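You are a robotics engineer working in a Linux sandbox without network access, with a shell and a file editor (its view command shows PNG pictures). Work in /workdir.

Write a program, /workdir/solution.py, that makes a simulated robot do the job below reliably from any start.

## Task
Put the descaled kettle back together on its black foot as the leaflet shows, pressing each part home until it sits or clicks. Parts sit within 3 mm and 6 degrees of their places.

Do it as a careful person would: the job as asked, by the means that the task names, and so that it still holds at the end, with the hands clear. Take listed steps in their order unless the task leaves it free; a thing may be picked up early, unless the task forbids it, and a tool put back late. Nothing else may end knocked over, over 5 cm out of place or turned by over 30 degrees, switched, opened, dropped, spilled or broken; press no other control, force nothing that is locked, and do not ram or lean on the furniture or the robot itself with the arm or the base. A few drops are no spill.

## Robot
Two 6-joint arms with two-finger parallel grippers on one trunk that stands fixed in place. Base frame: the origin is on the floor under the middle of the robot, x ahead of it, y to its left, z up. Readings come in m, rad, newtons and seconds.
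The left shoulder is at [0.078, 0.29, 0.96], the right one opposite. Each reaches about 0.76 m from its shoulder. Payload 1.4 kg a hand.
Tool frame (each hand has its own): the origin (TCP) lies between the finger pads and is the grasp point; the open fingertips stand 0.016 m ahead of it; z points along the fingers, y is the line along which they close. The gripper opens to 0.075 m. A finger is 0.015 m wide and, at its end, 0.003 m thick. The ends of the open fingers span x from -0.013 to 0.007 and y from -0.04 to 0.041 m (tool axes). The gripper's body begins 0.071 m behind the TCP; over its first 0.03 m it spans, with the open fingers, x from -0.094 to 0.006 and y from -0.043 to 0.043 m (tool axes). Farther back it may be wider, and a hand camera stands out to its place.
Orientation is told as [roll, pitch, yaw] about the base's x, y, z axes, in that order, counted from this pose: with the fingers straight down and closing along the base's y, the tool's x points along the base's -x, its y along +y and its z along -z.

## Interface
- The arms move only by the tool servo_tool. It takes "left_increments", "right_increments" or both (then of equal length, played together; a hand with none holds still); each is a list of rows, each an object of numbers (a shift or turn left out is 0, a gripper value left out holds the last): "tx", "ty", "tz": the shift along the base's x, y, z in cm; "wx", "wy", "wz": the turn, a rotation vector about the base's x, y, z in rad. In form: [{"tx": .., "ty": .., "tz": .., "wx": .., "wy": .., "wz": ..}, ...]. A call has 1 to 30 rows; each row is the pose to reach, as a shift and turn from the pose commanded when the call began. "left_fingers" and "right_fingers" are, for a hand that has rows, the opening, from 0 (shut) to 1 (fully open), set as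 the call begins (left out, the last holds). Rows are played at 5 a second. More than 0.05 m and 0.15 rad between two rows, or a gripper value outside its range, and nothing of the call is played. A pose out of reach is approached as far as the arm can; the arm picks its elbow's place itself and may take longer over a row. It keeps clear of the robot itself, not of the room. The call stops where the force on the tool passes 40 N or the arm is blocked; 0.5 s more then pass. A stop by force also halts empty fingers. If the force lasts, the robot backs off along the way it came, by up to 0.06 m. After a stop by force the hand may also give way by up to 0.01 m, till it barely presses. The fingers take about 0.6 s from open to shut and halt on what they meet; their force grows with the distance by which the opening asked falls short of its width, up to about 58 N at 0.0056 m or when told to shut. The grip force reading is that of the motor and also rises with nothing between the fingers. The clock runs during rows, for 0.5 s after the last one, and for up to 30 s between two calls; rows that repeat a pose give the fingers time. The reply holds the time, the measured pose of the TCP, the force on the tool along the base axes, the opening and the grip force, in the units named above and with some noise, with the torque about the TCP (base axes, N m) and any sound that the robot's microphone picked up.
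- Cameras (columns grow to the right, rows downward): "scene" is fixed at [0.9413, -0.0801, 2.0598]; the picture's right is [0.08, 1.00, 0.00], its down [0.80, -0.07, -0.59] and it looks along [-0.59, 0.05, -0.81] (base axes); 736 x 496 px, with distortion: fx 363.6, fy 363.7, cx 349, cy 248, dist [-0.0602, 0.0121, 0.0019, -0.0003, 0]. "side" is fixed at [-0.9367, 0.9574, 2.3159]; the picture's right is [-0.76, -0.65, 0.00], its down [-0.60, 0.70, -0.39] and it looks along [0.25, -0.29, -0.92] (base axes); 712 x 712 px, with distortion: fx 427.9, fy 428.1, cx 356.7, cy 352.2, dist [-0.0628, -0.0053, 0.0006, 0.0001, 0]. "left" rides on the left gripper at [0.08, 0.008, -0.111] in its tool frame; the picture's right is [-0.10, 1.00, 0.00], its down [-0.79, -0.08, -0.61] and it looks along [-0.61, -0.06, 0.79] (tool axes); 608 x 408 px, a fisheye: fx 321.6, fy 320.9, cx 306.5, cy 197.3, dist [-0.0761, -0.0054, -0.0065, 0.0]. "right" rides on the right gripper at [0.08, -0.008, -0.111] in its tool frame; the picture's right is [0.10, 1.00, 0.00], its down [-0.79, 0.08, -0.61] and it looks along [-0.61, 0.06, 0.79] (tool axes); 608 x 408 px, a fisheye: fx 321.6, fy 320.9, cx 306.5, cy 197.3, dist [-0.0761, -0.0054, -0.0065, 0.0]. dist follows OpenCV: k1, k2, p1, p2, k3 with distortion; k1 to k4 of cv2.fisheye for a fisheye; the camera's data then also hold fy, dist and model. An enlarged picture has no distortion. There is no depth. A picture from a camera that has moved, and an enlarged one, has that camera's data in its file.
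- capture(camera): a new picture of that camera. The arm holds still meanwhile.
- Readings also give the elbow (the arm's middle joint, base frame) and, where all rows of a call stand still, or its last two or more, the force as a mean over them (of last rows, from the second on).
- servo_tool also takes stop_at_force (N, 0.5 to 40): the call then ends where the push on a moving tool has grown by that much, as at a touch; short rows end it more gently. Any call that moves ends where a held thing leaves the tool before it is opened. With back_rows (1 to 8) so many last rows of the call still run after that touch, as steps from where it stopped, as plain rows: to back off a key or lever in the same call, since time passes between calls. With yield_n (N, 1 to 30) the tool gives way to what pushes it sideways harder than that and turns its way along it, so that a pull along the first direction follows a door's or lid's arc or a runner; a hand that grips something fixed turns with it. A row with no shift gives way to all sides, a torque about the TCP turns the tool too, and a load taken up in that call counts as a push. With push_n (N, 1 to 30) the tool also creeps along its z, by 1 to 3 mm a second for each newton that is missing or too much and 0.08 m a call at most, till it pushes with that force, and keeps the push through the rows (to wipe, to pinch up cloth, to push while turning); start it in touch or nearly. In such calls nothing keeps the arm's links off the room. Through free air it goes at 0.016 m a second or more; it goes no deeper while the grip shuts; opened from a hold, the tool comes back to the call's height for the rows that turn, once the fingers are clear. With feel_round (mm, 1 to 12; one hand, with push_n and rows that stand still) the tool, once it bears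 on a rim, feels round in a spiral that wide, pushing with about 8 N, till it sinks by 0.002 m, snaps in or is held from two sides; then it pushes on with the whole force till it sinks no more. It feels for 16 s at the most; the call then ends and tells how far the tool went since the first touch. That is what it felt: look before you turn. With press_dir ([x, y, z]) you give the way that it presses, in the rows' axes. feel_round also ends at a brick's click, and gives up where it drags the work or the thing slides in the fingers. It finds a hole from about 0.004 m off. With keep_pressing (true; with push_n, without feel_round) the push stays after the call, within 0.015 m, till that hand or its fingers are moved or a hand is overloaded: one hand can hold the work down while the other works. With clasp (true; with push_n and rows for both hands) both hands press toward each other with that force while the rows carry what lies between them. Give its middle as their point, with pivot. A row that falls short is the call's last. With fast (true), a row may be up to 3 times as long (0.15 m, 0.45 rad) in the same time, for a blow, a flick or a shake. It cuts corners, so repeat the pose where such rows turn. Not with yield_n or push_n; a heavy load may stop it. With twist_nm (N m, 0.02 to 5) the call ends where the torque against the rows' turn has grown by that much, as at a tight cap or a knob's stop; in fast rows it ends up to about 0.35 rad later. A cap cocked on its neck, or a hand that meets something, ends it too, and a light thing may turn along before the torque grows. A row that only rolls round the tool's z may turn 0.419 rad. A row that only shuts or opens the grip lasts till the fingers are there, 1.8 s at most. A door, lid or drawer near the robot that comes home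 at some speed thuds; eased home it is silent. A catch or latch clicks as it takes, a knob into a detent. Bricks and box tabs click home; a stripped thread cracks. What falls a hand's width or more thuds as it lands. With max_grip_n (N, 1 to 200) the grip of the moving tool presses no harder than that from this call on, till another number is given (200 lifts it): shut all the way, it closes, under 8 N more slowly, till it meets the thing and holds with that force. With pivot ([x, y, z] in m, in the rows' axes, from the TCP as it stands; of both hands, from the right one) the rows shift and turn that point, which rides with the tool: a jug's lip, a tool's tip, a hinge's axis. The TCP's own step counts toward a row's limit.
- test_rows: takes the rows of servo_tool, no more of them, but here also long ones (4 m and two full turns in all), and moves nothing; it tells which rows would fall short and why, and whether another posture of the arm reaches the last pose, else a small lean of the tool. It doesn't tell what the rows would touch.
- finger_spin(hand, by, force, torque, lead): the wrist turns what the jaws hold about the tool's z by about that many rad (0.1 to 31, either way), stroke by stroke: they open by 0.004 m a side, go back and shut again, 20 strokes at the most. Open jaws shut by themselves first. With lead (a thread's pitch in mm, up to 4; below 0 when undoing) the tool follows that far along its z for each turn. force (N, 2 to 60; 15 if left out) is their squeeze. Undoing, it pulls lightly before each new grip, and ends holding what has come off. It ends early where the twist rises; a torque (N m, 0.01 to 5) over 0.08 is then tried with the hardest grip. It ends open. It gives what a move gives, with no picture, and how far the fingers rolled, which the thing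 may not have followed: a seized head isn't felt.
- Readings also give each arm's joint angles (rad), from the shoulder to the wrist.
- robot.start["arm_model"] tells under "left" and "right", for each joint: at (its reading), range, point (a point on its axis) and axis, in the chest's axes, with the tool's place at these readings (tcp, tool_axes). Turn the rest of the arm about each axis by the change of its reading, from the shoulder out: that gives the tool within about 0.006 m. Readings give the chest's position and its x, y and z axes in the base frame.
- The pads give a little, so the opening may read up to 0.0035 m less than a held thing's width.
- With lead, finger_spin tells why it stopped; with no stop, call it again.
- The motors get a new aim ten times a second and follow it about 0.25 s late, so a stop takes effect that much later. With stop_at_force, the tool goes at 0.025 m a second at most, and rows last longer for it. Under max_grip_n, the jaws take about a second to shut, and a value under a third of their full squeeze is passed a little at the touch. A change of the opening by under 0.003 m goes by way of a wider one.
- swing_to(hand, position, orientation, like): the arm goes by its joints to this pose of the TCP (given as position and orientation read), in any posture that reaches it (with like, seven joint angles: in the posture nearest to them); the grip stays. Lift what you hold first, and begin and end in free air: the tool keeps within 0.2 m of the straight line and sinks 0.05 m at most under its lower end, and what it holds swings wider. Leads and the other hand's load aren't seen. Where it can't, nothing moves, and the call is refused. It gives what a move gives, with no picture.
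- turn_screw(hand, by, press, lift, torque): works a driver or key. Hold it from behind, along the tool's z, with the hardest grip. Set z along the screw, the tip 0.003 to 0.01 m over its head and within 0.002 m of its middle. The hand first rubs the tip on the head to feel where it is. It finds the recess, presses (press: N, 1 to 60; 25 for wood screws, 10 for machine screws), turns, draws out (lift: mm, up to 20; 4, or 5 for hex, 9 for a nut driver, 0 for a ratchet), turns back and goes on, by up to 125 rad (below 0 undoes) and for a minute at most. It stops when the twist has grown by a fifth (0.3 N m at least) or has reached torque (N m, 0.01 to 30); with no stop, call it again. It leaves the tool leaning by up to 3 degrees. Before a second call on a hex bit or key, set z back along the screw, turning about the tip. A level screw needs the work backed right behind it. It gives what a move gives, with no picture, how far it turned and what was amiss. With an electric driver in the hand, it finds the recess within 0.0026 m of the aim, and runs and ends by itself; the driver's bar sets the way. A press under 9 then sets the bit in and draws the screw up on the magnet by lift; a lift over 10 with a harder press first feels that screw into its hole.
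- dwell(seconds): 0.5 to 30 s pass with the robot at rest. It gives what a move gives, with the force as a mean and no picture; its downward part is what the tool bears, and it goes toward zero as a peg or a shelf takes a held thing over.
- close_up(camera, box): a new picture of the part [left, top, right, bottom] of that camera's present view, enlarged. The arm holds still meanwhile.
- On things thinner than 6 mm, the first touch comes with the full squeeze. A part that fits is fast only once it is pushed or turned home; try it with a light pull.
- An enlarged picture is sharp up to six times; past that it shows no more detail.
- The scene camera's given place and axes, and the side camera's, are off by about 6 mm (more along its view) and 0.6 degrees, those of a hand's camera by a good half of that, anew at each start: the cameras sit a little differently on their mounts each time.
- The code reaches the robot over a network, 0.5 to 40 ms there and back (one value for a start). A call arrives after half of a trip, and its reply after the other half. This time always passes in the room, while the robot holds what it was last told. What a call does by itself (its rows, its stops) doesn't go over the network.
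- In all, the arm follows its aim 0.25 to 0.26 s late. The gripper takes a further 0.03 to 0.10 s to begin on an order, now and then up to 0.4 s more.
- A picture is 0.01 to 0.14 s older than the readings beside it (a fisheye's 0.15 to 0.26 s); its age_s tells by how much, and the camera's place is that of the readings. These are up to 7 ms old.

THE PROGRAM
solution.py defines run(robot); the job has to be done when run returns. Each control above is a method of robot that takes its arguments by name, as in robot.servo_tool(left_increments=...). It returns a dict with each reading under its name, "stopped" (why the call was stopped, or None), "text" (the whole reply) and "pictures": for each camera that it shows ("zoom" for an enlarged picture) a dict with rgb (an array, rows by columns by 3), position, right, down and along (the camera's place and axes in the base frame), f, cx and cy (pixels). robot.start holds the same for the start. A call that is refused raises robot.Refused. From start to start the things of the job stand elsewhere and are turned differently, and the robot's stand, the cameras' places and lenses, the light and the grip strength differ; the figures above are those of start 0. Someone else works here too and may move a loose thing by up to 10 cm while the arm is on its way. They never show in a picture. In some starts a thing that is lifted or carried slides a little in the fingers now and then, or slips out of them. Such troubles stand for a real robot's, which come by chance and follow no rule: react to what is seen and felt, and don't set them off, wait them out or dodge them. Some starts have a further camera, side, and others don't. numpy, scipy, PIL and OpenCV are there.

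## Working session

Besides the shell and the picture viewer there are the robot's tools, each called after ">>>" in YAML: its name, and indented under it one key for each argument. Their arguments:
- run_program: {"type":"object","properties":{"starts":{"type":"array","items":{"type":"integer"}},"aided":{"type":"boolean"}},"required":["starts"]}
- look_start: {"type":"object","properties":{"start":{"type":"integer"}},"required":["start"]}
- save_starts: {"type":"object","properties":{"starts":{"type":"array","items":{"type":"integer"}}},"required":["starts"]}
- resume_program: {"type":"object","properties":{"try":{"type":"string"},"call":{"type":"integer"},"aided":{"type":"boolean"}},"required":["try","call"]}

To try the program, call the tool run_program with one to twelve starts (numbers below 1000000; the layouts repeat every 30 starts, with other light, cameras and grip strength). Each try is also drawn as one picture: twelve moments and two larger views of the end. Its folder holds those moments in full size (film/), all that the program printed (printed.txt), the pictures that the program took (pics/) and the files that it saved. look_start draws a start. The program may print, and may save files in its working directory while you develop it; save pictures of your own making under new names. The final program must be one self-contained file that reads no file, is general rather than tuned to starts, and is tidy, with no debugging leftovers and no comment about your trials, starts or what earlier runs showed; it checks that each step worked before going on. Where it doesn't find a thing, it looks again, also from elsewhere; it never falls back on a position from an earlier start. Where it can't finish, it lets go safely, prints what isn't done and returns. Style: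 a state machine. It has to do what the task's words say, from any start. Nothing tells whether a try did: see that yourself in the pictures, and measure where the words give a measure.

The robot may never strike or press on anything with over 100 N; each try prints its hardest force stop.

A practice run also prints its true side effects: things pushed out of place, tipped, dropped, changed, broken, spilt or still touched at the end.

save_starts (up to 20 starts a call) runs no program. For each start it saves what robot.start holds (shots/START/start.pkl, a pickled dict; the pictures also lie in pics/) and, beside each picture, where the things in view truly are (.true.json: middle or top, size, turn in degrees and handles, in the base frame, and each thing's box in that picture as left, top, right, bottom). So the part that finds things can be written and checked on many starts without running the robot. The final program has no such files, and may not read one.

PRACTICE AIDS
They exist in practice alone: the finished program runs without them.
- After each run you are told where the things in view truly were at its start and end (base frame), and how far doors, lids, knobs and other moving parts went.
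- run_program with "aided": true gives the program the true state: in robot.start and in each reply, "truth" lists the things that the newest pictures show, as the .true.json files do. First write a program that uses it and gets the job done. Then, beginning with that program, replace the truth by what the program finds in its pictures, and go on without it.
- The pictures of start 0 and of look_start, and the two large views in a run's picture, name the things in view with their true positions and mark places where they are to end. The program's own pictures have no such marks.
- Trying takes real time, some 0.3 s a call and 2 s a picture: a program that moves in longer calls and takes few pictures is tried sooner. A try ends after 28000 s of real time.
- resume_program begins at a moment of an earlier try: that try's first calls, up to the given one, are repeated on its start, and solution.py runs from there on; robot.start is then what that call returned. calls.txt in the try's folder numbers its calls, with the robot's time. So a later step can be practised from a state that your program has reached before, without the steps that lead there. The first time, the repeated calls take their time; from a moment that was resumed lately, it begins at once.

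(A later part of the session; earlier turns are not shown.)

>>> run_program:
  starts: [20,21,22,23,24,25,26,27,28,29]

```text
start 20: the program ran to its end; ended at 2210 s after 1111 calls; force stops 0; side effects: none; picture: runs/037_start20/film.png
truly, at the start (base frame, m): kettle foot middle [0.415, -0.007, 0.765], turned -41.0 degrees; control block middle [0.327, -0.454, 0.755], turned -161.0 degrees; heating plate middle [0.386, 0.185, 0.761], turned -65.0 degrees; seal ring middle [0.304, 0.421, 0.755], turned -137.0 degrees; limescale filter middle [0.326, -0.352, 0.752], turned -30.0 degrees; steam pipe middle [0.448, -0.232, 0.783], turned -88.0 degrees; water gauge middle [0.43, -0.293, 0.796], turned -88.0 degrees; thermostat middle [0.27, -0.114, 0.749], turned 3.0 degrees; thermostat middle [0.479, -0.134, 0.749], turned -21.0 degrees; steel jug middle [0.579, 0.253, 0.81], turned 6.0 degrees; kettle handle middle [0.507, -0.375, 0.761], turned 70.0 degrees; switch block middle [0.242, -0.368, 0.752], turned -38.0 degrees; pilot lens middle [0.438, -0.38, 0.757], turned 51.0 degrees; rocker cap middle [0.271, 0.114, 0.748], turned 148.0 degrees; dished lid middle [0.476, -0.489, 0.761], turned 103.0 degrees; lid knob middle [0.437, -0.188, 0.756], turned -87.0 degrees
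truly, at the end (base frame, m): kettle foot middle [0.39, -0.005, 0.765], turned 65.0 degrees; control block middle [0.381, -0.025, 0.759], turned -115.0 degrees; heating plate middle [0.381, -0.025, 0.79], turned -115.0 degrees; seal ring middle [0.381, -0.025, 0.789], turned -75.0 degrees; limescale filter middle [0.367, -0.057, 0.864], turned 66.0 degrees; steam pipe middle [0.397, 0.01, 0.856], turned 18.0 degrees; water gauge middle [0.445, -0.054, 0.843], turned -115.0 degrees; thermostat middle [0.393, -0.031, 0.767], turned -135.0 degrees; thermostat middle [0.368, -0.019, 0.767], turned -180.0 degrees; steel jug middle [0.401, -0.008, 0.84], turned 66.0 degrees; kettle handle middle [0.416, 0.051, 0.841], turned 66.0 degrees; switch block middle [0.242, -0.368, 0.752], turned -38.0 degrees; pilot lens middle [0.438, -0.38, 0.757], turned 51.0 degrees; rocker cap middle [0.36, 0.144, 0.748], turned -161.0 degrees; dished lid middle [0.476, -0.489, 0.761], turned 103.0 degrees; lid knob middle [0.437, -0.188, 0.756], turned -87.0 degrees
Setback: the switch block can be neither taken nor shoved.
Setback: the switch block is not where it was thought to be.
Setback: the left arm is hindered by the other.
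Setback: the switch block is not in its seat.
Setback: the switch block is not in its seat.
Setback: the foot is not where it was thought to be.
Setback: the foot is not where it was thought to be.
Setback: the foot is not where it was thought to be.
Setback: the foot is not where it was thought to be.
Setback: the foot is not where it was thought to be.
Setback: the foot is not where it was thought to be.
Setback: the foot is not where it was thought to be.
Setback: the foot is not where it was thought to be.
Setback: the foot is not where it was thought to be.
Setback: the rocker cap is not where it was thought to be.
Setback: the rocker cap can be neither taken nor shoved.
Setback: the foot is not where it was thought to be.
Not done: rocker cap, pilot lens, lid, knob, a catch that does not click.

start 21: the program ran to its end; ended at 1017 s after 702 calls; force stops 0; side effects: none; picture: runs/037_start21/film.png
truly, at the start (base frame, m): kettle foot middle [0.424, 0.095, 0.765], turned -25.0 degrees; control block middle [0.417, -0.307, 0.755], turned -96.0 degrees; heating plate middle [0.376, 0.301, 0.761], turned 27.0 degrees; seal ring middle [0.401, 0.511, 0.757], turned -71.0 degrees; limescale filter middle [0.281, 0.081, 0.744], turned 81.0 degrees; steam pipe middle [0.488, -0.115, 0.783], turned -90.0 degrees; water gauge middle [0.468, -0.175, 0.796], turned -90.0 degrees; thermostat middle [0.421, -0.423, 0.749], turned 95.0 degrees; thermostat middle [0.33, -0.405, 0.749], turned 82.0 degrees; steel jug middle [0.611, 0.304, 0.812], turned 160.0 degrees; kettle handle middle [0.663, -0.086, 0.753], turned -148.0 degrees; switch block middle [0.307, -0.072, 0.75], turned -16.0 degrees; pilot lens middle [0.362, -0.358, 0.749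], turned -67.0 degrees; rocker cap middle [0.521, -0.358, 0.748], turned -34.0 degrees; dished lid middle [0.548, -0.27, 0.763], turned -90.0 degrees; lid knob middle [0.435, -0.031, 0.75], turned 75.0 degrees
truly, at the end (base frame, m): kettle foot middle [0.387, 0.014, 0.765], turned 69.0 degrees; control block middle [0.38, -0.006, 0.759], turned -110.0 degrees; heating plate middle [0.379, -0.006, 0.79], turned 7.0 degrees; seal ring middle [0.38, -0.006, 0.789], turned -130.0 degrees; limescale filter middle [0.367, -0.039, 0.864], turned 70.0 degrees; steam pipe middle [0.393, 0.03, 0.856], turned -36.0 degrees; water gauge middle [0.445, -0.03, 0.843], turned -110.0 degrees; steel jug middle [0.398, 0.012, 0.84], turned 70.0 degrees; kettle handle middle [0.663, -0.086, 0.753], turned -148.0 degrees; switch block middle [0.309, 0.197, 0.75], turned 0.0 degrees; pilot lens middle [0.362, -0.358, 0.749], turned -67.0 degrees; rocker cap middle [0.521, -0.358, 0.748], turned -34.0 degrees; dished lid middle [0.548, -0.27, 0.763], turned -90.0 degrees; lid knob middle [0.508, -0.445, 0.75], turned 180.0 degrees; teakettle parts board middle [0.483, 0.385, 0.744], turned -94.0 degrees; teakettle parts board middle [0.463, -0.215, 0.762], turned -90.0 degrees
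Setback: the handle can be neither taken nor shoved.
Setback: the handle can be neither taken nor shoved.
Setback: the handle can be neither taken nor shoved.
Setback: the handle can be neither taken nor shoved.
Setback: the handle can be neither taken nor shoved.
Setback: the handle can be neither taken nor shoved.
Setback: the handle can be neither taken nor shoved.
Setback: the handle can be neither taken nor shoved.
Setback: the handle can be neither taken nor shoved.
Setback: the handle can be neither taken nor shoved.
Setback: the handle can be neither taken nor shoved.
Setback: the handle can be neither taken nor shoved.
Setback: the handle can be neither taken nor shoved.
Setback: the handle can be neither taken nor shoved.
Not done: handle, switch block, rocker cap, pilot lens, lid, knob.

start 22: the program ran to its end; ended at 2556 s after 1339 calls; force stops 0; side effects: none; picture: runs/037_start22/film.png
truly, at the start (base frame, m): kettle foot middle [0.536, 0.118, 0.765], turned -33.0 degrees; control block middle [0.362, -0.345, 0.755], turned 151.0 degrees; heating plate middle [0.357, 0.314, 0.761], turned -6.0 degrees; seal ring middle [0.399, 0.451, 0.757], turned 155.0 degrees; limescale filter middle [0.393, -0.084, 0.747], turned 31.0 degrees; steam pipe middle [0.488, -0.115, 0.783], turned -90.0 degrees; water gauge middle [0.468, -0.175, 0.796], turned -90.0 degrees; thermostat middle [0.342, -0.167, 0.757], turned -21.0 degrees; thermostat middle [0.274, -0.192, 0.749], turned 106.0 degrees; steel jug middle [0.591, 0.387, 0.81], turned 77.0 degrees; kettle handle middle [0.48, -0.058, 0.758], turned 157.0 degrees; switch block middle [0.375, 0.008, 0.75], turned -25.0 degrees; pilot lens middle [0.363, 0.157, 0.749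], turned -21.0 degrees; rocker cap middle [0.263, -0.077, 0.748], turned -66.0 degrees; dished lid middle [0.56, -0.303, 0.763], turned -144.0 degrees; lid knob middle [0.275, -0.297, 0.75], turned -164.0 degrees
truly, at the end (base frame, m): kettle foot middle [0.403, 0.002, 0.765], turned 70.0 degrees; control block middle [0.396, -0.018, 0.759], turned 70.0 degrees; heating plate middle [0.396, -0.017, 0.79], turned -80.0 degrees; seal ring middle [0.396, -0.017, 0.789], turned 108.0 degrees; limescale filter middle [0.384, -0.051, 0.864], turned 70.0 degrees; steam pipe middle [0.409, 0.019, 0.856], turned -51.0 degrees; water gauge middle [0.462, -0.041, 0.843], turned -125.0 degrees; thermostat middle [0.409, -0.023, 0.767], turned -163.0 degrees; thermostat middle [0.383, -0.013, 0.767], turned 1.0 degrees; steel jug middle [0.415, 0.001, 0.84], turned 70.0 degrees; kettle handle middle [0.425, 0.061, 0.841], turned 69.0 degrees; switch block middle [0.425, 0.063, 0.902], turned 70.0 degrees; pilot lens middle [0.421, 0.051, 0.914], turned 31.0 degrees; rocker cap middle [0.431, 0.07, 0.921], turned 70.0 degrees; dished lid middle [0.396, -0.017, 0.91], turned -106.0 degrees; lid knob middle [0.396, -0.017, 0.922], turned 147.0 degrees
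Setback: the water gauge has slid in the fingers.
Setback: the rocker cap is not in its seat.
Setback: the pilot lens has slid in the fingers.
Setback: the pilot lens lies otherwise than was thought.
Not done: a catch that does not click.

start 23: the program ran to its end; ended at 528 s after 467 calls; force stops 0; side effects: none; picture: runs/037_start23/film.png
truly, at the start (base frame, m): kettle foot middle [0.614, 0.003, 0.765], turned 90.0 degrees; control block middle [0.41, -0.464, 0.753], turned 51.0 degrees; heating plate middle [0.772, 0.145, 0.753], turned -62.0 degrees; seal ring middle [0.394, 0.368, 0.757], turned -162.0 degrees; limescale filter middle [0.641, -0.495, 0.744], turned -126.0 degrees; steam pipe middle [0.536, -0.213, 0.783], turned -81.0 degrees; water gauge middle [0.518, -0.275, 0.796], turned -91.0 degrees; thermostat middle [0.413, -0.155, 0.749], turned 38.0 degrees; thermostat middle [0.325, -0.15, 0.749], turned -153.0 degrees; steel jug middle [0.594, 0.397, 0.81], turned -53.0 degrees; kettle handle middle [0.521, -0.239, 0.759], turned -155.0 degrees; switch block middle [0.366, -0.07, 0.75], turned 1.0 degrees; pilot lens middle [0.444, -0.389, 0.757], turned 159.0 degrees; rocker cap middle [0.38, 0.127, 0.748], turned -61.0 degrees; dished lid middle [0.598, -0.37, 0.763], turned -90.0 degrees; lid knob middle [0.432, -0.011, 0.75], turned -44.0 degrees
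truly, at the end (base frame, m): kettle foot middle [0.403, 0.003, 0.765], turned 68.0 degrees; control block middle [0.394, -0.017, 0.759], turned 68.0 degrees; heating plate middle [0.772, 0.145, 0.753], turned -62.0 degrees; seal ring middle [0.394, 0.368, 0.757], turned -162.0 degrees; limescale filter middle [0.641, -0.495, 0.744], turned -126.0 degrees; steam pipe middle [0.536, -0.213, 0.783], turned -81.0 degrees; water gauge middle [0.518, -0.275, 0.796], turned -91.0 degrees; thermostat middle [0.407, -0.023, 0.767], turned -110.0 degrees; thermostat middle [0.381, -0.012, 0.767], turned -2.0 degrees; steel jug middle [0.594, 0.397, 0.81], turned -53.0 degrees; kettle handle middle [0.521, -0.239, 0.759], turned -155.0 degrees; switch block middle [0.431, 0.229, 0.758], turned -80.0 degrees; pilot lens middle [0.444, -0.389, 0.757], turned 159.0 degrees; rocker cap middle [0.38, 0.127, 0.748], turned -61.0 degrees; dished lid middle [0.598, -0.37, 0.763], turned -90.0 degrees; lid knob middle [0.373, -0.535, 0.75], turned 58.0 degrees
Setback: the heating plate can be neither taken nor shoved.
Setback: the heating plate can be neither taken nor shoved.
Setback: the heating plate can be neither taken nor shoved.
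Setback: the heating plate can be neither taken nor shoved.
Setback: the heating plate can be neither taken nor shoved.
Setback: the heating plate can be neither taken nor shoved.
Setback: the heating plate can be neither taken nor shoved.
Setback: the heating plate can be neither taken nor shoved.
Setback: the heating plate can be neither taken nor shoved.
Setback: the heating plate can be neither taken nor shoved.
Setback: the heating plate can be neither taken nor shoved.
Setback: the heating plate can be neither taken nor shoved.
Setback: the heating plate can be neither taken nor shoved.
Setback: the heating plate can be neither taken nor shoved.
Not done: heating plate, seal ring, jug, steam pipe, limescale filter, water gauge, handle, switch block, rocker cap, pilot lens, lid, knob.

start 24: the program ran to its end; ended at 1113 s after 820 calls; force stops 0; side effects: none; picture: runs/037_start24/film.png
truly, at the start (base frame, m): kettle foot middle [0.463, 0.076, 0.765], turned 150.0 degrees; control block middle [0.403, -0.465, 0.747], turned 124.0 degrees; heating plate middle [0.395, 0.349, 0.761], turned -90.0 degrees; seal ring middle [0.4, 0.479, 0.757], turned 15.0 degrees; limescale filter middle [0.443, -0.117, 0.749], turned -77.0 degrees; steam pipe middle [0.538, -0.165, 0.783], turned -90.0 degrees; water gauge middle [0.518, -0.225, 0.796], turned -90.0 degrees; thermostat middle [0.552, -0.133, 0.757], turned 108.0 degrees; thermostat middle [0.428, -0.06, 0.749], turned -170.0 degrees; steel jug middle [0.688, 0.443, 0.808], turned 48.0 degrees; kettle handle middle [0.706, 0.093, 0.753], turned 35.0 degrees; switch block middle [0.608, 0.157, 0.75], turned 142.0 degrees; pilot lens middle [0.556, -0.455, 0.749], turned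 55.0 degrees; rocker cap middle [0.515, -0.473, 0.748], turned 69.0 degrees; dished lid middle [0.598, -0.32, 0.763], turned -90.0 degrees; lid knob middle [0.346, -0.217, 0.756], turned 99.0 degrees
truly, at the end (base frame, m): kettle foot middle [0.406, 0.006, 0.765], turned 68.0 degrees; control block middle [0.398, -0.013, 0.759], turned 68.0 degrees; heating plate middle [0.398, -0.013, 0.79], turned -159.0 degrees; seal ring middle [0.398, -0.013, 0.789], turned -34.0 degrees; limescale filter middle [0.386, -0.047, 0.864], turned 69.0 degrees; steam pipe middle [0.412, 0.022, 0.856], turned -37.0 degrees; water gauge middle [0.463, -0.039, 0.843], turned -127.0 degrees; steel jug middle [0.417, 0.005, 0.84], turned 69.0 degrees; kettle handle middle [0.706, 0.093, 0.753], turned 35.0 degrees; switch block middle [0.608, 0.157, 0.75], turned 142.0 degrees; pilot lens middle [0.556, -0.455, 0.749], turned 55.0 degrees; rocker cap middle [0.515, -0.473, 0.748], turned 69.0 degrees; dished lid middle [0.598, -0.32, 0.763], turned -90.0 degrees; lid knob middle [0.346, -0.217, 0.756], turned 99.0 degrees
Setback: the handle can be neither taken nor shoved.
Setback: the handle can be neither taken nor shoved.
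Setback: the handle can be neither taken nor shoved.
Setback: the handle can be neither taken nor shoved.
Setback: the handle can be neither taken nor shoved.
Setback: the handle can be neither taken nor shoved.
Setback: the handle can be neither taken nor shoved.
Setback: the handle can be neither taken nor shoved.
Setback: the handle can be neither taken nor shoved.
Setback: the handle can be neither taken nor shoved.
Setback: the handle can be neither taken nor shoved.
Setback: the handle can be neither taken nor shoved.
Setback: the handle can be neither taken nor shoved.
Setback: the handle can be neither taken nor shoved.
Not done: handle, switch block, rocker cap, pilot lens, lid, knob.

start 25: the program ran to its end; ended at 1678 s after 886 calls; force stops 0; side effects: none; picture: runs/037_start25/film.png
truly, at the start (base frame, m): kettle foot middle [0.46, 0.047, 0.765], turned -163.0 degrees; control block middle [0.316, -0.553, 0.747], turned 139.0 degrees; heating plate middle [0.266, 0.153, 0.761], turned 31.0 degrees; seal ring middle [0.303, 0.383, 0.757], turned 127.0 degrees; limescale filter middle [0.402, -0.119, 0.744], turned -145.0 degrees; steam pipe middle [0.438, -0.215, 0.783], turned -90.0 degrees; water gauge middle [0.418, -0.275, 0.796], turned -90.0 degrees; thermostat middle [0.4, -0.489, 0.749], turned -166.0 degrees; thermostat middle [0.417, -0.069, 0.749], turned -52.0 degrees; steel jug middle [0.573, 0.305, 0.811], turned -106.0 degrees; kettle handle middle [0.566, -0.189, 0.759], turned -123.0 degrees; switch block middle [0.281, -0.274, 0.758], turned -157.0 degrees; pilot lens middle [0.314, 0.037, 0.749], turned 154.0 degrees; rocker cap middle [0.31, -0.039, 0.748], turned -63.0 degrees; dished lid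 middle [0.498, -0.37, 0.763], turned -90.0 degrees; lid knob middle [0.253, -0.02, 0.75], turned -131.0 degrees
truly, at the end (base frame, m): kettle foot middle [0.385, -0.002, 0.765], turned 67.0 degrees; seal ring middle [0.376, -0.021, 0.789], turned 170.0 degrees; limescale filter middle [0.363, -0.054, 0.864], turned 67.0 degrees; water gauge middle [0.442, -0.048, 0.843], turned -115.0 degrees; steel jug middle [0.396, -0.004, 0.84], turned 67.0 degrees; kettle handle middle [0.409, 0.055, 0.841], turned 67.0 degrees; switch block middle [0.41, 0.057, 0.902], turned 68.0 degrees; pilot lens middle [0.405, 0.045, 0.914], turned 107.0 degrees; rocker cap middle [0.413, 0.066, 0.914], turned -111.0 degrees; dished lid middle [0.377, -0.021, 0.91], turned 128.0 degrees; lid knob middle [0.377, -0.021, 0.922], turned 160.0 degrees; teakettle parts board middle [0.413, -0.315, 0.762], turned -90.0 degrees; teakettle parts board middle [0.413, 0.285, 0.744], turned -90.0 degrees
Setback: the pilot lens has slid in the fingers.
The kettle is together.

start 26: the program ran to its end; ended at 673 s after 306 calls; force stops 0; side effects: none; picture: runs/037_start26/film.png
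truly, at the start (base frame, m): kettle foot middle [0.352, 0.025, 0.765], turned -114.0 degrees; control block middle [0.271, -0.542, 0.747], turned -165.0 degrees; heating plate middle [0.487, 0.387, 0.761], turned 116.0 degrees; seal ring middle [0.333, 0.427, 0.757], turned -73.0 degrees; limescale filter middle [0.232, -0.452, 0.744], turned 87.0 degrees; steam pipe middle [0.438, -0.215, 0.783], turned -90.0 degrees; water gauge middle [0.418, -0.275, 0.796], turned -90.0 degrees; thermostat middle [0.425, -0.112, 0.749], turned 55.0 degrees; thermostat middle [0.217, -0.287, 0.749], turned 78.0 degrees; steel jug middle [0.609, 0.197, 0.808], turned 155.0 degrees; kettle handle middle [0.625, -0.217, 0.764], turned -175.0 degrees; switch block middle [0.379, -0.395, 0.758], turned 59.0 degrees; pilot lens middle [0.278, -0.111, 0.749], turned -31.0 degrees; rocker cap middle [0.513, -0.281, 0.756], turned -177.0 degrees; dished lid middle [0.513, -0.417, 0.763], turned -40.0 degrees; lid knob middle [0.309, -0.188, 0.758], turned -178.0 degrees
truly, at the end (base frame, m): kettle foot middle [0.387, 0.008, 0.765], turned 67.0 degrees; control block middle [0.379, -0.011, 0.759], turned -113.0 degrees; heating plate middle [0.487, 0.387, 0.761], turned 116.0 degrees; seal ring middle [0.333, 0.427, 0.757], turned -73.0 degrees; limescale filter middle [0.232, -0.452, 0.744], turned 87.0 degrees; steam pipe middle [0.438, -0.215, 0.783], turned -90.0 degrees; water gauge middle [0.418, -0.275, 0.796], turned -90.0 degrees; thermostat middle [0.366, -0.006, 0.767], turned -86.0 degrees; thermostat middle [0.217, -0.287, 0.749], turned 78.0 degrees; steel jug middle [0.609, 0.197, 0.808], turned 155.0 degrees; kettle handle middle [0.625, -0.217, 0.764], turned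 -175.0 degrees; switch block middle [0.379, -0.395, 0.758], turned 59.0 degrees; pilot lens middle [0.278, -0.111, 0.749], turned -31.0 degrees; rocker cap middle [0.513, -0.281, 0.756], turned -177.0 degrees; dished lid middle [0.513, -0.417, 0.763], turned -40.0 degrees; lid knob middle [0.309, -0.188, 0.758], turned -178.0 degrees
Setback: the second thermostat can be neither taken nor shoved.
Setback: the second thermostat can be neither taken nor shoved.
Setback: the second thermostat can be neither taken nor shoved.
Setback: the second thermostat can be neither taken nor shoved.
Setback: the second thermostat can be neither taken nor shoved.
Setback: the second thermostat can be neither taken nor shoved.
Setback: the second thermostat can be neither taken nor shoved.
Setback: the second thermostat can be neither taken nor shoved.
Setback: the second thermostat can be neither taken nor shoved.
Setback: the second thermostat can be neither taken nor shoved.
Setback: the second thermostat can be neither taken nor shoved.
Setback: the second thermostat can be neither taken nor shoved.
Setback: the second thermostat can be neither taken nor shoved.
Setback: the second thermostat can be neither taken nor shoved.
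Not done: second thermostat, heating plate, seal ring, jug, steam pipe, limescale filter, water gauge, handle, switch block, rocker cap, pilot lens, lid, knob.

start 27: the program ran to its end; ended at 1668 s after 820 calls; force stops 0; side effects: none; picture: runs/037_start27/film.png
truly, at the start (base frame, m): kettle foot middle [0.346, 0.082, 0.765], turned -90.0 degrees; control block middle [0.355, -0.422, 0.752], turned -2.0 degrees; heating plate middle [0.523, 0.072, 0.753], turned -156.0 degrees; seal ring middle [0.363, 0.468, 0.756], turned 59.0 degrees; limescale filter middle [0.242, 0.126, 0.744], turned -141.0 degrees; steam pipe middle [0.438, -0.165, 0.783], turned -90.0 degrees; water gauge middle [0.418, -0.225, 0.796], turned -90.0 degrees; thermostat middle [0.407, -0.443, 0.749], turned 144.0 degrees; thermostat middle [0.282, -0.055, 0.749], turned -28.0 degrees; steel jug middle [0.581, 0.423, 0.81], turned 69.0 degrees; kettle handle middle [0.416, -0.106, 0.758], turned 133.0 degrees; switch block middle [0.529, -0.1, 0.75], turned 119.0 degrees; pilot lens middle [0.474, -0.127, 0.749], turned 21.0 degrees; rocker cap middle [0.236, -0.194, 0.751], turned -152.0 degrees; dished lid middle [0.498, -0.32, 0.763], turned -90.0 degrees; lid knob middle [0.505, -0.224, 0.758], turned 127.0 degrees
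truly, at the end (base frame, m): kettle foot middle [0.388, -0.002, 0.765], turned 67.0 degrees; control block middle [0.379, -0.022, 0.759], turned 68.0 degrees; heating plate middle [0.38, -0.022, 0.79], turned -174.0 degrees; seal ring middle [0.38, -0.021, 0.789], turned -18.0 degrees; limescale filter middle [0.367, -0.055, 0.864], turned 68.0 degrees; steam pipe middle [0.394, 0.014, 0.856], turned 9.0 degrees; water gauge middle [0.444, -0.048, 0.843], turned -127.0 degrees; thermostat middle [0.366, -0.016, 0.767], turned 12.0 degrees; thermostat middle [0.392, -0.027, 0.767], turned 167.0 degrees; steel jug middle [0.399, -0.004, 0.84], turned 68.0 degrees; kettle handle middle [0.411, 0.055, 0.841], turned 67.0 degrees; switch block middle [0.412, 0.057, 0.902], turned 67.0 degrees; pilot lens middle [0.474, -0.127, 0.749], turned 21.0 degrees; rocker cap middle [0.236, -0.194, 0.751], turned -152.0 degrees; dished lid middle [0.498, -0.32, 0.763], turned -90.0 degrees; lid knob middle [0.505, -0.224, 0.758], turned 127.0 degrees
Setback: the seal ring has slid in the fingers.
Setback: the rocker cap is nowhere to be seen.
Setback: the rocker cap is nowhere to be seen.
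Setback: the rocker cap is nowhere to be seen.
Not done: rocker cap, pilot lens, lid, knob.

start 28: the program ran to its end; ended at 1704 s after 914 calls; force stops 0; side effects: none; picture: runs/037_start28/film.png
truly, at the start (base frame, m): kettle foot middle [0.443, -0.015, 0.765], turned -90.0 degrees; control block middle [0.372, -0.135, 0.747], turned 106.0 degrees; heating plate middle [0.374, 0.135, 0.759], turned 82.0 degrees; seal ring middle [0.301, 0.35, 0.757], turned -114.0 degrees; limescale filter middle [0.325, 0.001, 0.744], turned 43.0 degrees; steam pipe middle [0.438, -0.215, 0.783], turned -90.0 degrees; water gauge middle [0.418, -0.275, 0.796], turned -90.0 degrees; thermostat middle [0.336, -0.318, 0.757], turned -171.0 degrees; thermostat middle [0.39, -0.379, 0.757], turned 135.0 degrees; steel jug middle [0.496, 0.35, 0.81], turned -1.0 degrees; kettle handle middle [0.593, -0.019, 0.753], turned 154.0 degrees; switch block middle [0.287, -0.131, 0.75], turned 72.0 degrees; pilot lens middle [0.414, -0.495, 0.749], turned -14.0 degrees; rocker cap middle [0.53, -0.278, 0.756], turned 35.0 degrees; dished lid middle [0.529, -0.407, 0.763], turned 2.0 degrees; lid knob middle [0.341, -0.486, 0.75], turned 140.0 degrees
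truly, at the end (base frame, m): kettle foot middle [0.386, -0.008, 0.765], turned 66.0 degrees; control block middle [0.377, -0.028, 0.759], turned 66.0 degrees; heating plate middle [0.378, -0.027, 0.79], turned 53.0 degrees; seal ring middle [0.377, -0.028, 0.789], turned -58.0 degrees; steam pipe middle [0.393, 0.007, 0.856], turned 20.0 degrees; water gauge middle [0.441, -0.056, 0.843], turned -114.0 degrees; steel jug middle [0.397, -0.011, 0.84], turned 66.0 degrees; kettle handle middle [0.411, 0.048, 0.841], turned 65.0 degrees; switch block middle [0.412, 0.05, 0.902], turned 66.0 degrees; pilot lens middle [0.407, 0.038, 0.914], turned 42.0 degrees; rocker cap middle [0.416, 0.058, 0.913], turned 66.0 degrees; dished lid middle [0.378, -0.028, 0.909], turned 55.0 degrees; lid knob middle [0.378, -0.028, 0.921], turned -8.0 degrees; teakettle parts board middle [0.413, -0.315, 0.762], turned -90.0 degrees; teakettle parts board middle [0.413, 0.285, 0.744], turned -90.0 degrees
Setback: the rocker cap lies otherwise than was thought.
Setback: the lid is not where it was thought to be.
The kettle is together.

start 29: the program ran to its end; ended at 1497 s after 808 calls; force stops 0; side effects: none; picture: runs/037_start29/film.png
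truly, at the start (base frame, m): kettle foot middle [0.347, -0.061, 0.765], turned 156.0 degrees; control block middle [0.278, -0.462, 0.753], turned 167.0 degrees; heating plate middle [0.31, 0.179, 0.761], turned -84.0 degrees; seal ring middle [0.345, 0.401, 0.757], turned -80.0 degrees; limescale filter middle [0.318, -0.256, 0.752], turned -92.0 degrees; steam pipe middle [0.438, -0.215, 0.783], turned -90.0 degrees; water gauge middle [0.418, -0.275, 0.796], turned -90.0 degrees; thermostat middle [0.328, -0.434, 0.757], turned 176.0 degrees; thermostat middle [0.232, 0.064, 0.749], turned 173.0 degrees; steel jug middle [0.568, 0.191, 0.809], turned 99.0 degrees; kettle handle middle [0.582, 0.005, 0.753], turned -99.0 degrees; switch block middle [0.39, -0.46, 0.75], turned -107.0 degrees; pilot lens middle [0.468, -0.226, 0.757], turned 43.0 degrees; rocker cap middle [0.246, -0.166, 0.748], turned 109.0 degrees; dished lid middle [0.498, -0.37, 0.763], turned -90.0 degrees; lid knob middle [0.479, -0.497, 0.75], turned -34.0 degrees
truly, at the end (base frame, m): kettle foot middle [0.384, -0.001, 0.765], turned 68.0 degrees; control block middle [0.376, -0.02, 0.759], turned -112.0 degrees; heating plate middle [0.376, -0.021, 0.79], turned -132.0 degrees; seal ring middle [0.376, -0.021, 0.789], turned -176.0 degrees; water gauge middle [0.44, -0.046, 0.843], turned -112.0 degrees; steel jug middle [0.395, -0.003, 0.84], turned 68.0 degrees; kettle handle middle [0.407, 0.056, 0.841], turned 68.0 degrees; switch block middle [0.407, 0.058, 0.902], turned 69.0 degrees; pilot lens middle [0.403, 0.046, 0.914], turned 82.0 degrees; rocker cap middle [0.411, 0.067, 0.913], turned -111.0 degrees; dished lid middle [0.376, -0.02, 0.91], turned -59.0 degrees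; lid knob middle [0.376, -0.02, 0.922], turned 33.0 degrees; teakettle parts board middle [0.413, -0.315, 0.762], turned -90.0 degrees; teakettle parts board middle [0.417, 0.302, 0.744], turned -89.0 degrees
Setback: the rocker cap lies otherwise than was thought.
The kettle is together.
```

```bash
cd /workdir && cat src/k_plan.py && sed -n 330,530p src/m_skills.py
```

```text
# ---------------------------------------------------------------- planning

BACK_OFFS = np.array([30, 36, 42, 50, 58, 66]) * MM
HAND_CORNERS = np.array([(7, 3, 16), (-6, 3, 16), (-90, 24, -50), (7, 24, -50), (96, 0, -98), (103, 0, -114)]) * MM

# A hold at one end of a move: the part's pose, the tool's, the jaws' opening there, the empty
# hand's way off, and the height that is free for the full hand.
Stop = namedtuple("Stop", "part tool opening way_off rise")
Move = namedtuple("Move", "cost arm grasp source target")
# What all moves of a part cost, the first of them, and whether that ends at the part's place.
Plan = namedtuple("Plan", "cost move final")


def tightness(free):
    """What it costs to have only so much room."""
    return 2.5 * np.maximum(0, 1 - free / (4.5 * MM)) ** 2


class Station:
    """A pose in which a part is taken up or set down, and what each grasp costs each arm there.

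    The pose comes in variants that serve alike. The costs start as lower bounds; clearance is
    checked only for the holds that get a chance, and so is the hand's view of a part that it takes.
    """

    def __init__(self, rooms, kind, poses, rise, gaps, extra=0.0):
        self.rooms, self.kind, self.poses, self.gaps = rooms, kind, poses, gaps
        self.rise, self.stops = np.broadcast_to(rise, len(poses)), {}
        ups = np.tensordot(poses[:, 2], kind.tools, (1, 1))[..., None]
        half = kind.widths[:, None] / 2 + HAND_CORNERS[:, 1]
        heights = (ups[:, :, 3] + ups[:, :, 0] * HAND_CORNERS[:, 0] - np.abs(ups[:, :, 1]) * half
                   + ups[:, :, 2] * HAND_CORNERS[:, 2])
        free = heights.min(-1) - rooms[0].bench.ground(carry(poses[0], kind.centre), -0.02)
        rows, columns = np.nonzero((free > 0.7 * MM) & (ups[:, :, 2, 0] < 0.2))
        tools = poses[rows] @ kind.tools[columns]
        ends = np.array([tools, shifted(tools, -BACK_OFFS[0] * tools[:, :3, 2]), shifted(tools, np.outer(self.rise[rows], EZ))])
        self.cramp = tightness(free.clip(0)).astype(np.float16)
        common = 0.8 * np.arccos(np.clip(-tools[:, 2, 2], -1, 1)) ** 2 + self.cramp[rows, columns]
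        self.costs = np.full((len(rooms), *free.shape), np.inf, np.float16)
        for costs, room in zip(self.costs, rooms):
            margin = room.arm.solve(ends)[1].min(0).clip(0)
            costs[rows, columns] = np.where(margin > 0.07, common + 1.5 * np.exp(-margin / 0.15) + 0.1 * np.exp(-margin), np.inf)
        self.costs += np.reshape(extra, (-1, 1))
        self.least = self.costs.astype(np.float32).min(1).ravel()

    def charge(self, holds, more):
        """Add to the cost of some holds, and keep the row of each arm's each grasp's least cost up to date."""
        self.costs[holds] += more
        self.least.reshape(2, -1)[:, holds[-1]] = self.costs[:, :, holds[-1]].min(1)

    def hold(self, choice):
        """Arm, variant and grasp for a place in that row."""
        side, column = divmod(choice, len(self.kind.grasps))
        return side, int(self.costs[side, :, column].argmin()), column

    def _blindness(self, room, stop):
        """What it costs if other things hide the part from the hand's camera."""
        if not stop or self.gaps is not Planner.TAKING:
            return 0.0
        eye, there = (stop.tool @ room.arm.camera.local)[:3, 3], Frame(stop.part, shape=self.kind.shape)
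        seen = min(share_seen(there, eye + shift, room.bodies + room.bench.boards) for shift in (0, stop.way_off))
        return np.interp(seen, (0.25, 0.5, 0.8), (8, 1.5, 0))

    def check(self, hold):
        """Put a hold's clearance and view into its cost."""
        side, row, column = hold
        room, grasp, T = self.rooms[side], self.kind.grasps[column], self.poses[row]
        tool, best = T @ grasp.tool, (np.inf, None)

        def clearance(opening, shifts):
            joints, _ = room.arm.solve(np.array([shifted(tool, shift) for shift in shifts]))
            return room.clearance(joints, hand_balls(opening), 6 * MM).min()

        def own_clearance(opening, shifts):
            balls = hand_balls(opening)
            centres = carry(grasp.tool, balls[:, :3]) + (np.array(shifts) @ T[:3, :3])[:, None]
            return (self.kind.tree.query(centres, distance_upper_bound=0.04)[0] - balls[:, 3]).min()

        closes = own_clearance(grasp.width + 4 * MM, [tool[:3, 2] * MM]) > 0
        carried = closes and clearance(grasp.width + 2 * min(self.gaps), [np.zeros(3)])
        if carried > MM:
            carried = clearance(grasp.width, np.outer(np.linspace(0, self.rise[row], 2 + int(self.rise[row] / 0.01)), EZ))
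        for number, way in enumerate((-tool[:3, 2], EZ) if carried > MM else ()):
            length = next((length for length in BACK_OFFS if own_clearance(0.0, [way * length]) > 9 * MM), None)
            if not length or room.arm.solve(shifted(tool, way * length))[1] < 0.04:
                continue
            shifts = np.outer(np.linspace(0, length, 2 + int(length / 0.009)), way)
            for rank, gap_ in enumerate(self.gaps):
                opening = min(grasp.width + 2 * gap_, WIDEST)
                if (0.3 * (rank + number) + tightness(carried) < best[0]
                        and own_clearance(opening, shifts) > 0.5 * gap_ - 0.5 * MM):
                    free = min(carried, clearance(opening, shifts))
                    cost = 0.3 * (rank + number) + tightness(free)
                    if free > MM and cost < best[0]:
                        best = cost, Stop(T, tool, opening, way * length, self.rise[row])
        self.charge(hold, max(best[0] - self.cramp[row, column], 0) + self._blindness(room, best[1]))
        self.stops[hold] = best[1]


def best_move(source, target, limit=9.0):
    """The cheapest arm and grasp that serve at two stations, if one is below a limit."""
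    kind = source.kind
    while True:
        totals = source.least + target.least + np.tile(kind.penalties, 2)
        choice = int(totals.argmin())
        if totals[choice] >= limit:
            return None
        holds = [(station, station.hold(choice)) for station in (source, target)]
        unchecked = [(station, hold) for station, hold in holds if hold not in station.stops]
        if not unchecked:
            side, _, column = source.hold(choice)
            return Move(totals[choice], source.rooms[side].arm, kind.grasps[column],
                        *[station.stops[hold] for station, hold in holds])
        Station.check(*unchecked[-1])


class Planner:
    """Chooses the moves that bring one part to its place, by way of the table where one grasp will not do.

    The kettle is reckoned with as it will stand when the part is due. For a part that is in a hand
    already, the first move keeps to that hand and its hold.
    """

    TAKING = np.array([7, 4.5, 2.8]) * MM
    LEAVING = np.array([4, 2.2]) * MM
    STOP_COST, EASY, HARD, HOPELESS = 1.5, 3.0, 4.5, 30.0

    def __init__(self, bench, part, keep_off=()):
        self.bench, self.part, self.keep_off = bench, part, keep_off
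        holder, finals = bench.holder(part), bench.finals(bench.site)
        present = holder and Grasp(inv(part.local), inv(part.local)[:3, 3], holder.width + MM, 3.0)
        self.kind = part.kind.with_holds(part.spurned, present)
        others = [body for body in bench.lying if part not in body.line()]
        coming = [Frame(finals[body], shape=body.shape) for body in bench.parts[:bench.parts.index(part)] if not body.seated]
        self.now, self.then = ([Room(bench, arm, bodies, [bench.other(arm).parked]) for arm in bench.arms]
                               for bodies in (others, others + coming))
        self.source, self.seat = self.taking(self.now), self.seating(finals[part])
        if holder:
            hold = bench.arms.index(holder), 0, len(self.kind.grasps) - 1
            self.source.charge(np.s_[:, :, :], np.inf)
            self.source.costs[hold], self.source.stops[hold] = 0, None
            self.source.charge(hold, -self.kind.penalties[-1])
            self.seat.charge(np.s_[:, :, -1], 3 * self.kind.wariness[-1])

    def taking(self, rooms):
        skin = carry(self.part.T, self.kind.shape.skin)
        things = rooms[0].coarse.data
        beside = things[cKDTree(skin[:, :2]).query(things[:, :2], distance_upper_bound=0.008)[0] < 1, 2]
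        rise = np.clip(beside.max(initial=0) + 0.014 - skin[:, 2].min(), 0.022, 0.05)
        return Station(rooms, self.kind, self.kind.variants(self.part.T), rise, self.TAKING)

    def seating(self, goal):
        kind = self.kind
        drops = np.repeat(kind.drops, kind.turns)
        poses = shifted(np.tile(goal @ kind.spins, (len(kind.drops), 1, 1)), np.outer(drops, EZ))
        return Station(self.then, kind, poses, kind.approach - drops, self.LEAVING, np.minimum(150 * drops, 0.5 + 20 * drops))

    def table_stops(self):
        """For level places with room about them: where the part is let go, where it then lies, and what that stop costs."""
        bench, kind = self.bench, self.kind
        things = cKDTree(np.vstack([self.now[0].coarse.data, bench.kettle_at(bench.site), *self.keep_off])[:, :2])

        def space(points, margin):
            level = bench.in_zone(points, margin + 0.02) & (bench.ground(points, margin) == bench.ground(points, -margin))
            return things.query(points[:, :2])[0] * level

        spots = np.array(list(itertools.product(np.arange(0.25, 0.6, 0.015), np.arange(-0.54, 0.5, 0.015), [0.0])))
        spots[:, 2] = bench.ground(spots)
        reach = np.max([np.linalg.norm((spots - arm.chain.points[0])[:, :2], axis=1) for arm in bench.arms], axis=0)
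        spaces = space(spots, kind.girth + 6 * MM) - kind.girth
        worth = np.where(spaces > 0.012, 3 - 2 * np.exp(-spaces / 0.04) - 0.5 * (reach > 0.56) - np.abs(spots[:, 0] - 0.43), 0)
        outline, stops = kind.shape.skin[kind.shape.skin_rank < 300 / len(kind.shape.skin)], []
        for _ in range(12):
            if worth.any():
                spot = spots[worth.argmax()]
                worth[np.linalg.norm(spots - spot, axis=1) < 0.085] = 0
                for rest, shakiness in kind.steady_rests:
                    for yaw in kind.yaws(rest, 20):
                        T = upright(*spot, yaw) @ rest
                        room = space(carry(T, outline), 5 * MM).min()
                        if room > 0.012:
                            fallen = [upright(*spot, yaw) @ way for way in [rest, *kind.tipping_into(rest)]]
                            lying, *tipping = [Station(self.then, kind, kind.variants(T), 0.022, self.TAKING) for T in fallen]
                            cost = self.STOP_COST + shakiness + 2 * math.exp(-room / 0.012)
                            stops += [(lying, lying, cost)] + [(station, lying, cost + 3) for station in tipping]
        return stops

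    def direct(self, source):
        move = best_move(source, self.seat)
        return Plan(move.cost if move else self.HOPELESS, move, True)

    def by_way_of_table(self, source, limit, dead_end=np.inf):
        """The cheapest chain of moves with at least one stop; a chain that ends on the table costs a dead end more."""
        ends, starts, extras = zip((self.seat, self.seat, 0.0), *self.table_stops())
        best, extras, penalties = Plan(limit, None, False), np.float32(extras), np.float32(np.tile(self.kind.penalties, 2))
        for round_ in range(120):
            onward, successors = np.r_[0, extras[1:] + dead_end].astype(np.float32), {}
            for _ in range(3):
                before = onward.copy()
                in_hand = penalties + functools.reduce(np.minimum,
                                                       (end.least + cost for end, cost in zip(ends, before) if cost < best.cost))
                for i, start in enumerate(starts):
                    totals = start.least + in_hand
                    choice = totals.argmin()
                    if totals[choice] + extras[i] < onward[i] - 1e-3:
                        onward[i], successors[i] = totals[choice] + extras[i], (choice, before)
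            taken = source.least + penalties
            totals = np.r_[np.inf, onward[1:]] + [(end.least + taken).min() for end in ends]
            chain = [totals.argmin()]
            if totals.min() > best.cost - 0.2 - 0.03 * round_:
                break
            while chain[-1] in successors:
                choice, costs = successors.pop(chain[-1])
                chain.append((costs + [end.least[choice] for end in ends]).argmin())
            moves = [best_move(start, ends[i]) for start, i in zip([source] + [starts[i] for i in chain], chain)]
            if all(moves):
                cost = sum(move.cost for move in moves) + extras[chain].sum() + (dead_end if chain[-1] else 0)
                best = min(best, Plan(cost, moves[0], False), key=lambda plan: plan.cost)
        return best

    def to_seat(self):
        plan = self.direct(self.source)
        detour = plan.cost > self.EASY and self.by_way_of_table(self.source, plan.cost - 0.5)
        return detour if detour and detour.move else plan

    def aside(self, limit=HOPELESS):
        return self.by_way_of_table(self.source, limit, dead_end=10)

    def early(self):
        """A move to make now, if the kettle would leave the part hard to take."""
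        source = self.taking(self.then)
        later = self.direct(source).cost
        if later > self.HARD:
            later = self.by_way_of_table(source, later).cost
        return self.by_way_of_table(self.source, later - 1) if later > self.HARD else Plan(later, None, False)


def in_the_way(bench, site, room=0.018):
    """The loose parts that would leave less than some room about the kettle; tall ones need more."""
    kettle = cKDTree(bench.kettle_at(site)[:, :2])
    skins = {part: carry(part.T, part.shape.skin) for part in bench.lying if part is not bench.foot}
    return [part for part, skin in skins.items()
            if kettle.query(skin[:, :2])[0].min() < room + 0.032 * (skin[:, 2].max() > TABLE_TOP + 0.06)]


def choose_site(bench):
    """Where the foot is to stand: on the bare table in reach of both arms, turned so that the right one can put in the handle."""
    shoulder = bench.arms[1].chain.points[0]
    choices = []
    for x, y in itertools.product(np.arange(0.38, 0.46, 0.015), np.arange(-0.13, 0.08, 0.01)):
        spot = np.array([x, y, TABLE_TOP])
        away = (spot - shoulder)[:2]
        site = upright(*spot, math.atan2(away[1], away[0]) + np.interp(norm(away), (0.38, 0.5), (22, 34)) * DEG)
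        if bench.in_zone(spot, 0.068) and bench.ground(carry(site, bench.foot.shape.skin), 0.012).max() < TABLE_TOP + MM:
            beyond = max(norm((spot - arm.chain.points[0])[:2]) - reach for arm, reach in zip(bench.arms, (0.38, 0.35)))
            strain = (beyond / 0.06) ** 2
            choices.append((strain + 0.6 * len(in_the_way(bench, site)), site))
    if not choices:
        raise Setback("there is no room for the kettle between the boards")
    return min(choices, key=lambda choice: choice[0])[1]


def next_move(bench, due):
    """The part to move next for the sake of the one that is due, and its plan."""
    held = next((arm.held for arm in bench.arms if arm.held), None)
    if held:
        planner = Planner(bench, held)
        plan = held is due and planner.to_seat()
        return held, plan if plan and plan.move else planner.aside()
    if due is bench.foot:
        for room, method in ((0.018, Planner.aside), (0.13, Planner.early)):
            for part in in_the_way(bench, bench.site, room):
                plan = method(Planner(bench, part))
                if plan.move:
                    return part, plan
    plan = Planner(bench, due).to_seat()
    if plan.move:
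        return due, plan
    skin = carry(due.T, due.shape.skin)
    apart = {part: part.kind.tree.query(carry(inv(part.T), skin[::5]))[0].min() - part.middle[2] + TABLE_TOP
             for part in bench.lying if not part.seated and part is not due}
    for part in sorted(apart, key=apart.get):
        clearing = apart[part] < 0.03 and Planner(bench, part, [around(due, 0.07)]).aside()
        if clearing and clearing.move:
            return part, clearing
    return due, plan
    tilts = [np.zeros(3)] + [way * lean * DEG for lean in leans for way in spokes(np.arange(8) * math.pi / 4)]
    turns = [rot(tilt) @ rot(EZ * yaw) @ FINGERS_DOWN for tilt in tilts for yaw in np.arange(0, 360, 15) * DEG]
    return np.array([pose(R, spot - R @ FINGERTIP) for R in turns])


def pokes(bench, arm, spot, partner, shunned=np.zeros(3)):
    """Tool poses and postures in which an arm can press on a spot, best first; the hand keeps back from one side."""
    tools = fingertip_poses(spot, (12, 25))
    joints, margins = arm.solve(shifted(tools, EZ * 6 * MM))
    room = Room(bench, arm, partner=[partner])
    costs = 0.4 * np.linalg.norm(joints - arm.q, axis=1) + 24 * (1 + tools[:, 2, 2]) + 2 * np.exp(-margins / 0.15)
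    for i in np.argsort(costs + 40 * (carry_each(tools, ROUGH_HAND[:, :3]) @ shunned).max(1)):
        if margins[i] > 0.07 and room.clearance(joints[i], hand_balls(0.0)) > 3 * MM:
            yield tools[i], joints[i]


def hover(bench, arm, T):
    """Bring the shut fingers over a place where they are to press."""
    above = shifted(T, EZ * HOVER)
    if route_to(bench, arm, arm.solve(above)[0], 0.0) is None:
        park(bench, bench.other(arm))
    reach(bench, arm, above, 0.0)


def lowest_edge(T):
    """From the middle of the shut fingertips to where they first meet a level top."""
    return -T[:3, :3] @ (np.clip(T[2, :3] / 0.1, -1, 1) * (5.5, 2.4, 0) * MM)


def push_down(arm, T, depth, force):
    arm.settle(shifted(T, EZ * 4 * MM), (1, 2, 2, 3), FINGERTIP)
    arm.bear(shifted(T, -EZ * depth), force, FINGERTIP)


@contextmanager
def steadied(bench, spot):
    """Hold the kettle's other side down, if a push on a spot would tip it; gives the arms that are free to push."""
    out = (spot - bench.foot.T[:3, 3]) * (1, 1, 0)
    worker, helper = sorted(bench.arms, key=lambda arm: -arm.side * out[1])
    if norm(out) > 0.06:
        top = [part for part in bench.parts if part.seated and part.kind.name in ("jug", "lid")][-1]
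        rest = min(carry(top.T, top.kind.spots), key=lambda rest: rest @ (unit(out) - 0.2 * helper.side * EY))
        for T, q in itertools.islice(pokes(bench, helper, rest, worker.parked, unit(out)), 6):
            if any(pokes(bench, worker, spot, q)):
                relative = inv(top.T) @ T
                hover(bench, helper, T)
                Look(bench, [helper], around(top, 0.012)).fit(top.line(), [bench.foot])
                try:
                    push_down(helper, top.T @ relative, 0.0, -8 * EZ)
                    yield [worker]
                finally:
                    helper.withdraw(EZ * HOVER)
                return
    yield bench.arms


class Pressing:
    """Presses a part that stands in its seat home, no harder than it takes."""

    # The push (N) for a part with no catch, how later pushes grow, and the most that the kettle bears unsteadied.
    PLAIN, MORE, LIGHT = 7, np.array([0, 2.5, 5.5, 9]), 6.6

    def __init__(self, bench, part, watch=None):
        self.bench, self.part, self.watch = bench, part, watch
        self.snaps = watch.snaps if watch else bench.heard("snap")

    def _see(self):
        part = self.part
        self.watch.see(1.5)
        if part.kind.catch and self.sits:
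            part.local = blend(part.seat_near(), part.local, 0.2)
        if not part.entered:
            raise Setback(f"the {part.name} is not in its seat")

    @property
    def sits(self):
        if self.part.kind.catch:
            return self.bench.clicked(self.part)
        return self.part.pushed and self.part.within(MM, 2 * MM, 3.5)

    def _poke(self, arms, spot, force):
        """Press with the shut fingertips; tells whether they could reach the spot."""
        bench, part = self.bench, self.part
        point = carry(part.T, spot)
        for arm in sorted(arms, key=lambda arm: norm(arm.tool.T[:3, 3] - point)):
            other = bench.other(arm)
            for T, _ in pokes(bench, arm, point, other.parked if other in arms else other.q):
                if not self.watch or arm.width > EMPTY or arm.distance(arm.q, arm.solve(shifted(T, EZ * HOVER))[0]) > 8 * MM:
                    hover(bench, arm, T)
                    self.watch = Watch(bench, arm, part)
                    self._see()
                T = shifted(T, carry(part.T, spot) - point - lowest_edge(T) * (len(part.kind.spots) == 1))
                push = push_at(bench, point, force) if other in arms else -force * EZ
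                push_down(arm, T, np.clip(part.miss()[0][2], 0, 0.02), push)
                arm.withdraw(EZ * (T[2, 3] + HOVER - arm.tool.T[2, 3]))
                return True
        return False

    def _pinch(self, force):
        """Push a part that others cover by holding it lightly at its sides."""
        bench, part = self.bench, self.part
        rooms = [Room(bench, arm, [body for body in bench.lying if body is not part], [bench.other(arm).parked])
                 for arm in bench.arms]
        station = Station(rooms, part.kind, part.kind.variants(part.T), 0.0, Planner.TAKING)
        move = best_move(station, station, 20)
        if not move:
            raise Setback(f"no finger can reach the {part.name}")
        arm, hold, stop = move.arm, inv(part.T) @ move.source.tool, move.source
        park(bench, bench.other(arm))
        reach(bench, arm, shifted(stop.tool, stop.way_off), stop.opening)
        self.watch = Watch(bench, arm, part)
        for share in (0.8, 0):
            self._see()
            arm.settle(shifted(part.T @ hold, share * stop.way_off), (0.9, 1.5, 1.5, 1.5))
        arm.set_fingers(0.0, max_grip_n=12)
        arm.set_fingers(None)
        arm.bear(shifted(arm.tool.T, -EZ * MM), push_at(bench, part.middle, force), PINCH)
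        arm.relax()
        arm.set_fingers(stop.opening)
        arm.glide(shifted(arm.tool.T, stop.way_off), 8 * MM)

    def _press(self, arms, force):
        """Press where the part stands highest and, if need be, lowest; tells whether that is enough.

        After a click, it is more likely another catch that is open.
        """
        part, clicked = self.part, self.bench.heard("snap") > self.snaps
        spots = sorted(part.kind.spots, key=lambda spot: -carry(part.T, spot)[2])
        for order in (spots, spots[::-1])[:len(spots)]:
            if not any(self._poke(arms, spot, force) for spot in order):
                self._pinch(min(force, self.LIGHT))
            part.pushed = True
            self._see()
            if self.sits:
                return True
        return clicked

    def run(self, rounds=None):
        if self.watch:
            self._see()
        forces = (self.part.kind.catch or self.PLAIN) + self.MORE[:rounds]
        light, firm = forces[forces < self.LIGHT], forces[forces > self.LIGHT]
        if not (self.watch and self.sits) and not any(self._press(self.bench.arms, force) for force in light) and len(firm):
            with steadied(self.bench, carry(self.part.T, self.part.kind.spots[0])) as arms:
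                any(self._press(arms, force) for force in firm)


def nudge(bench, part, length=0.035):
    """Shove a part that no grasp can take toward where it lies freer and in easier reach."""
    skin, others = carry(part.T, part.shape.skin), [body for body in bench.lying if body is not part]
    middle = np.r_[carry(part.T, part.kind.centre)[:2], bench.ground(skin).max() + 5 * MM]
    rooms, choices = {}, []
    for arm in bench.arms:
        rooms[arm] = [Room(bench, arm, bodies, [bench.other(arm).parked]) for bodies in (others + [part], others)]
        for way in spokes(np.arange(12) * math.pi / 6):
            moved = skin[::4] + way * length
            if bench.in_zone(moved, 0.01).all() and bench.ground(moved).max() < middle[2]:
                freedom = min(rooms[arm][1].coarse.query(moved)[0].min(), 0.03)
                cost = abs(norm((moved.mean(0) - arm.chain.points[0])[:2]) - 0.38) - freedom
                tools = fingertip_poses(middle + way * (((skin - middle) @ way).min() - 0.01), (20, 35, 50))
                joints, margins = arm.solve(np.array([shifted(tools, way * step) for step in np.linspace(0, length + 0.01, 4)]))
                choices += [(cost + 0.03 * tools[i, 2, 2], arm, joints[:, i]) for i in np.flatnonzero(margins.min(0) > 0.07)]
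    for _, arm, path in sorted(choices, key=lambda choice: choice[0]):
        if all(room.clearance(q, hand_balls(0.0)).min() > 2 * MM for room, q in zip(rooms[arm], (path[:1], path))):
            park(bench, bench.other(arm))
            travel(bench, arm, arm.displaced(path[0], EZ * HOVER), 0.0)
            Look(bench, [arm]).fit(bench.fixtures, [])
            arm.settle(arm.pose_at(path[0]), (2, 1, 3, 3), FINGERTIP)
            arm.bear(arm.pose_at(path[-1]), np.zeros(3), FINGERTIP, 6 * MM)
            arm.sweep([path[-2], arm.displaced(path[-2], EZ * 0.04)])
            return
    raise Setback(f"the {part.name} can be neither taken nor shoved")


def unload(bench, arm):
    """Put down, by feel, a part that may hang anyhow in the fingers."""
    part, move = arm.held, Planner(bench, arm.held).aside().move
    if move:
        T = move.target.tool
    else:
        spots = np.array(list(itertools.product(np.arange(0.3, 0.5, 0.02), arm.side * np.arange(0.1, 0.5, 0.02), [0.0])))
        spots = spots[bench.in_zone(spots, part.shape.radius + 0.02)]
        spot = spots[cKDTree(Room(bench, arm).coarse.data[:, :2]).query(spots[:, :2])[0].argmax()]
        T = pose(FINGERS_DOWN, spot + EZ * (bench.ground(spot) + FINGERTIP[2] + 3 * MM))
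    hang = np.linalg.norm(carry(part.local, part.shape.skin), axis=1).max()
    lowest, highest = TABLE_TOP + hang + 0.02, TABLE_TOP + hang + 0.19
    for q, height in ((arm.q, highest), (arm.solve(T)[0], highest), (arm.solve(T)[0], lowest)):
        travel(bench, arm, arm.displaced(q, EZ * max(height - arm.pose_at(q)[2, 3], 0.01)))
    arm.touch_down(T)
    part.hang(None)
    arm.held = None
    arm.set_fingers(arm.width + 0.012)
    arm.withdraw(-0.04 * arm.tool.T[:3, 2])
```

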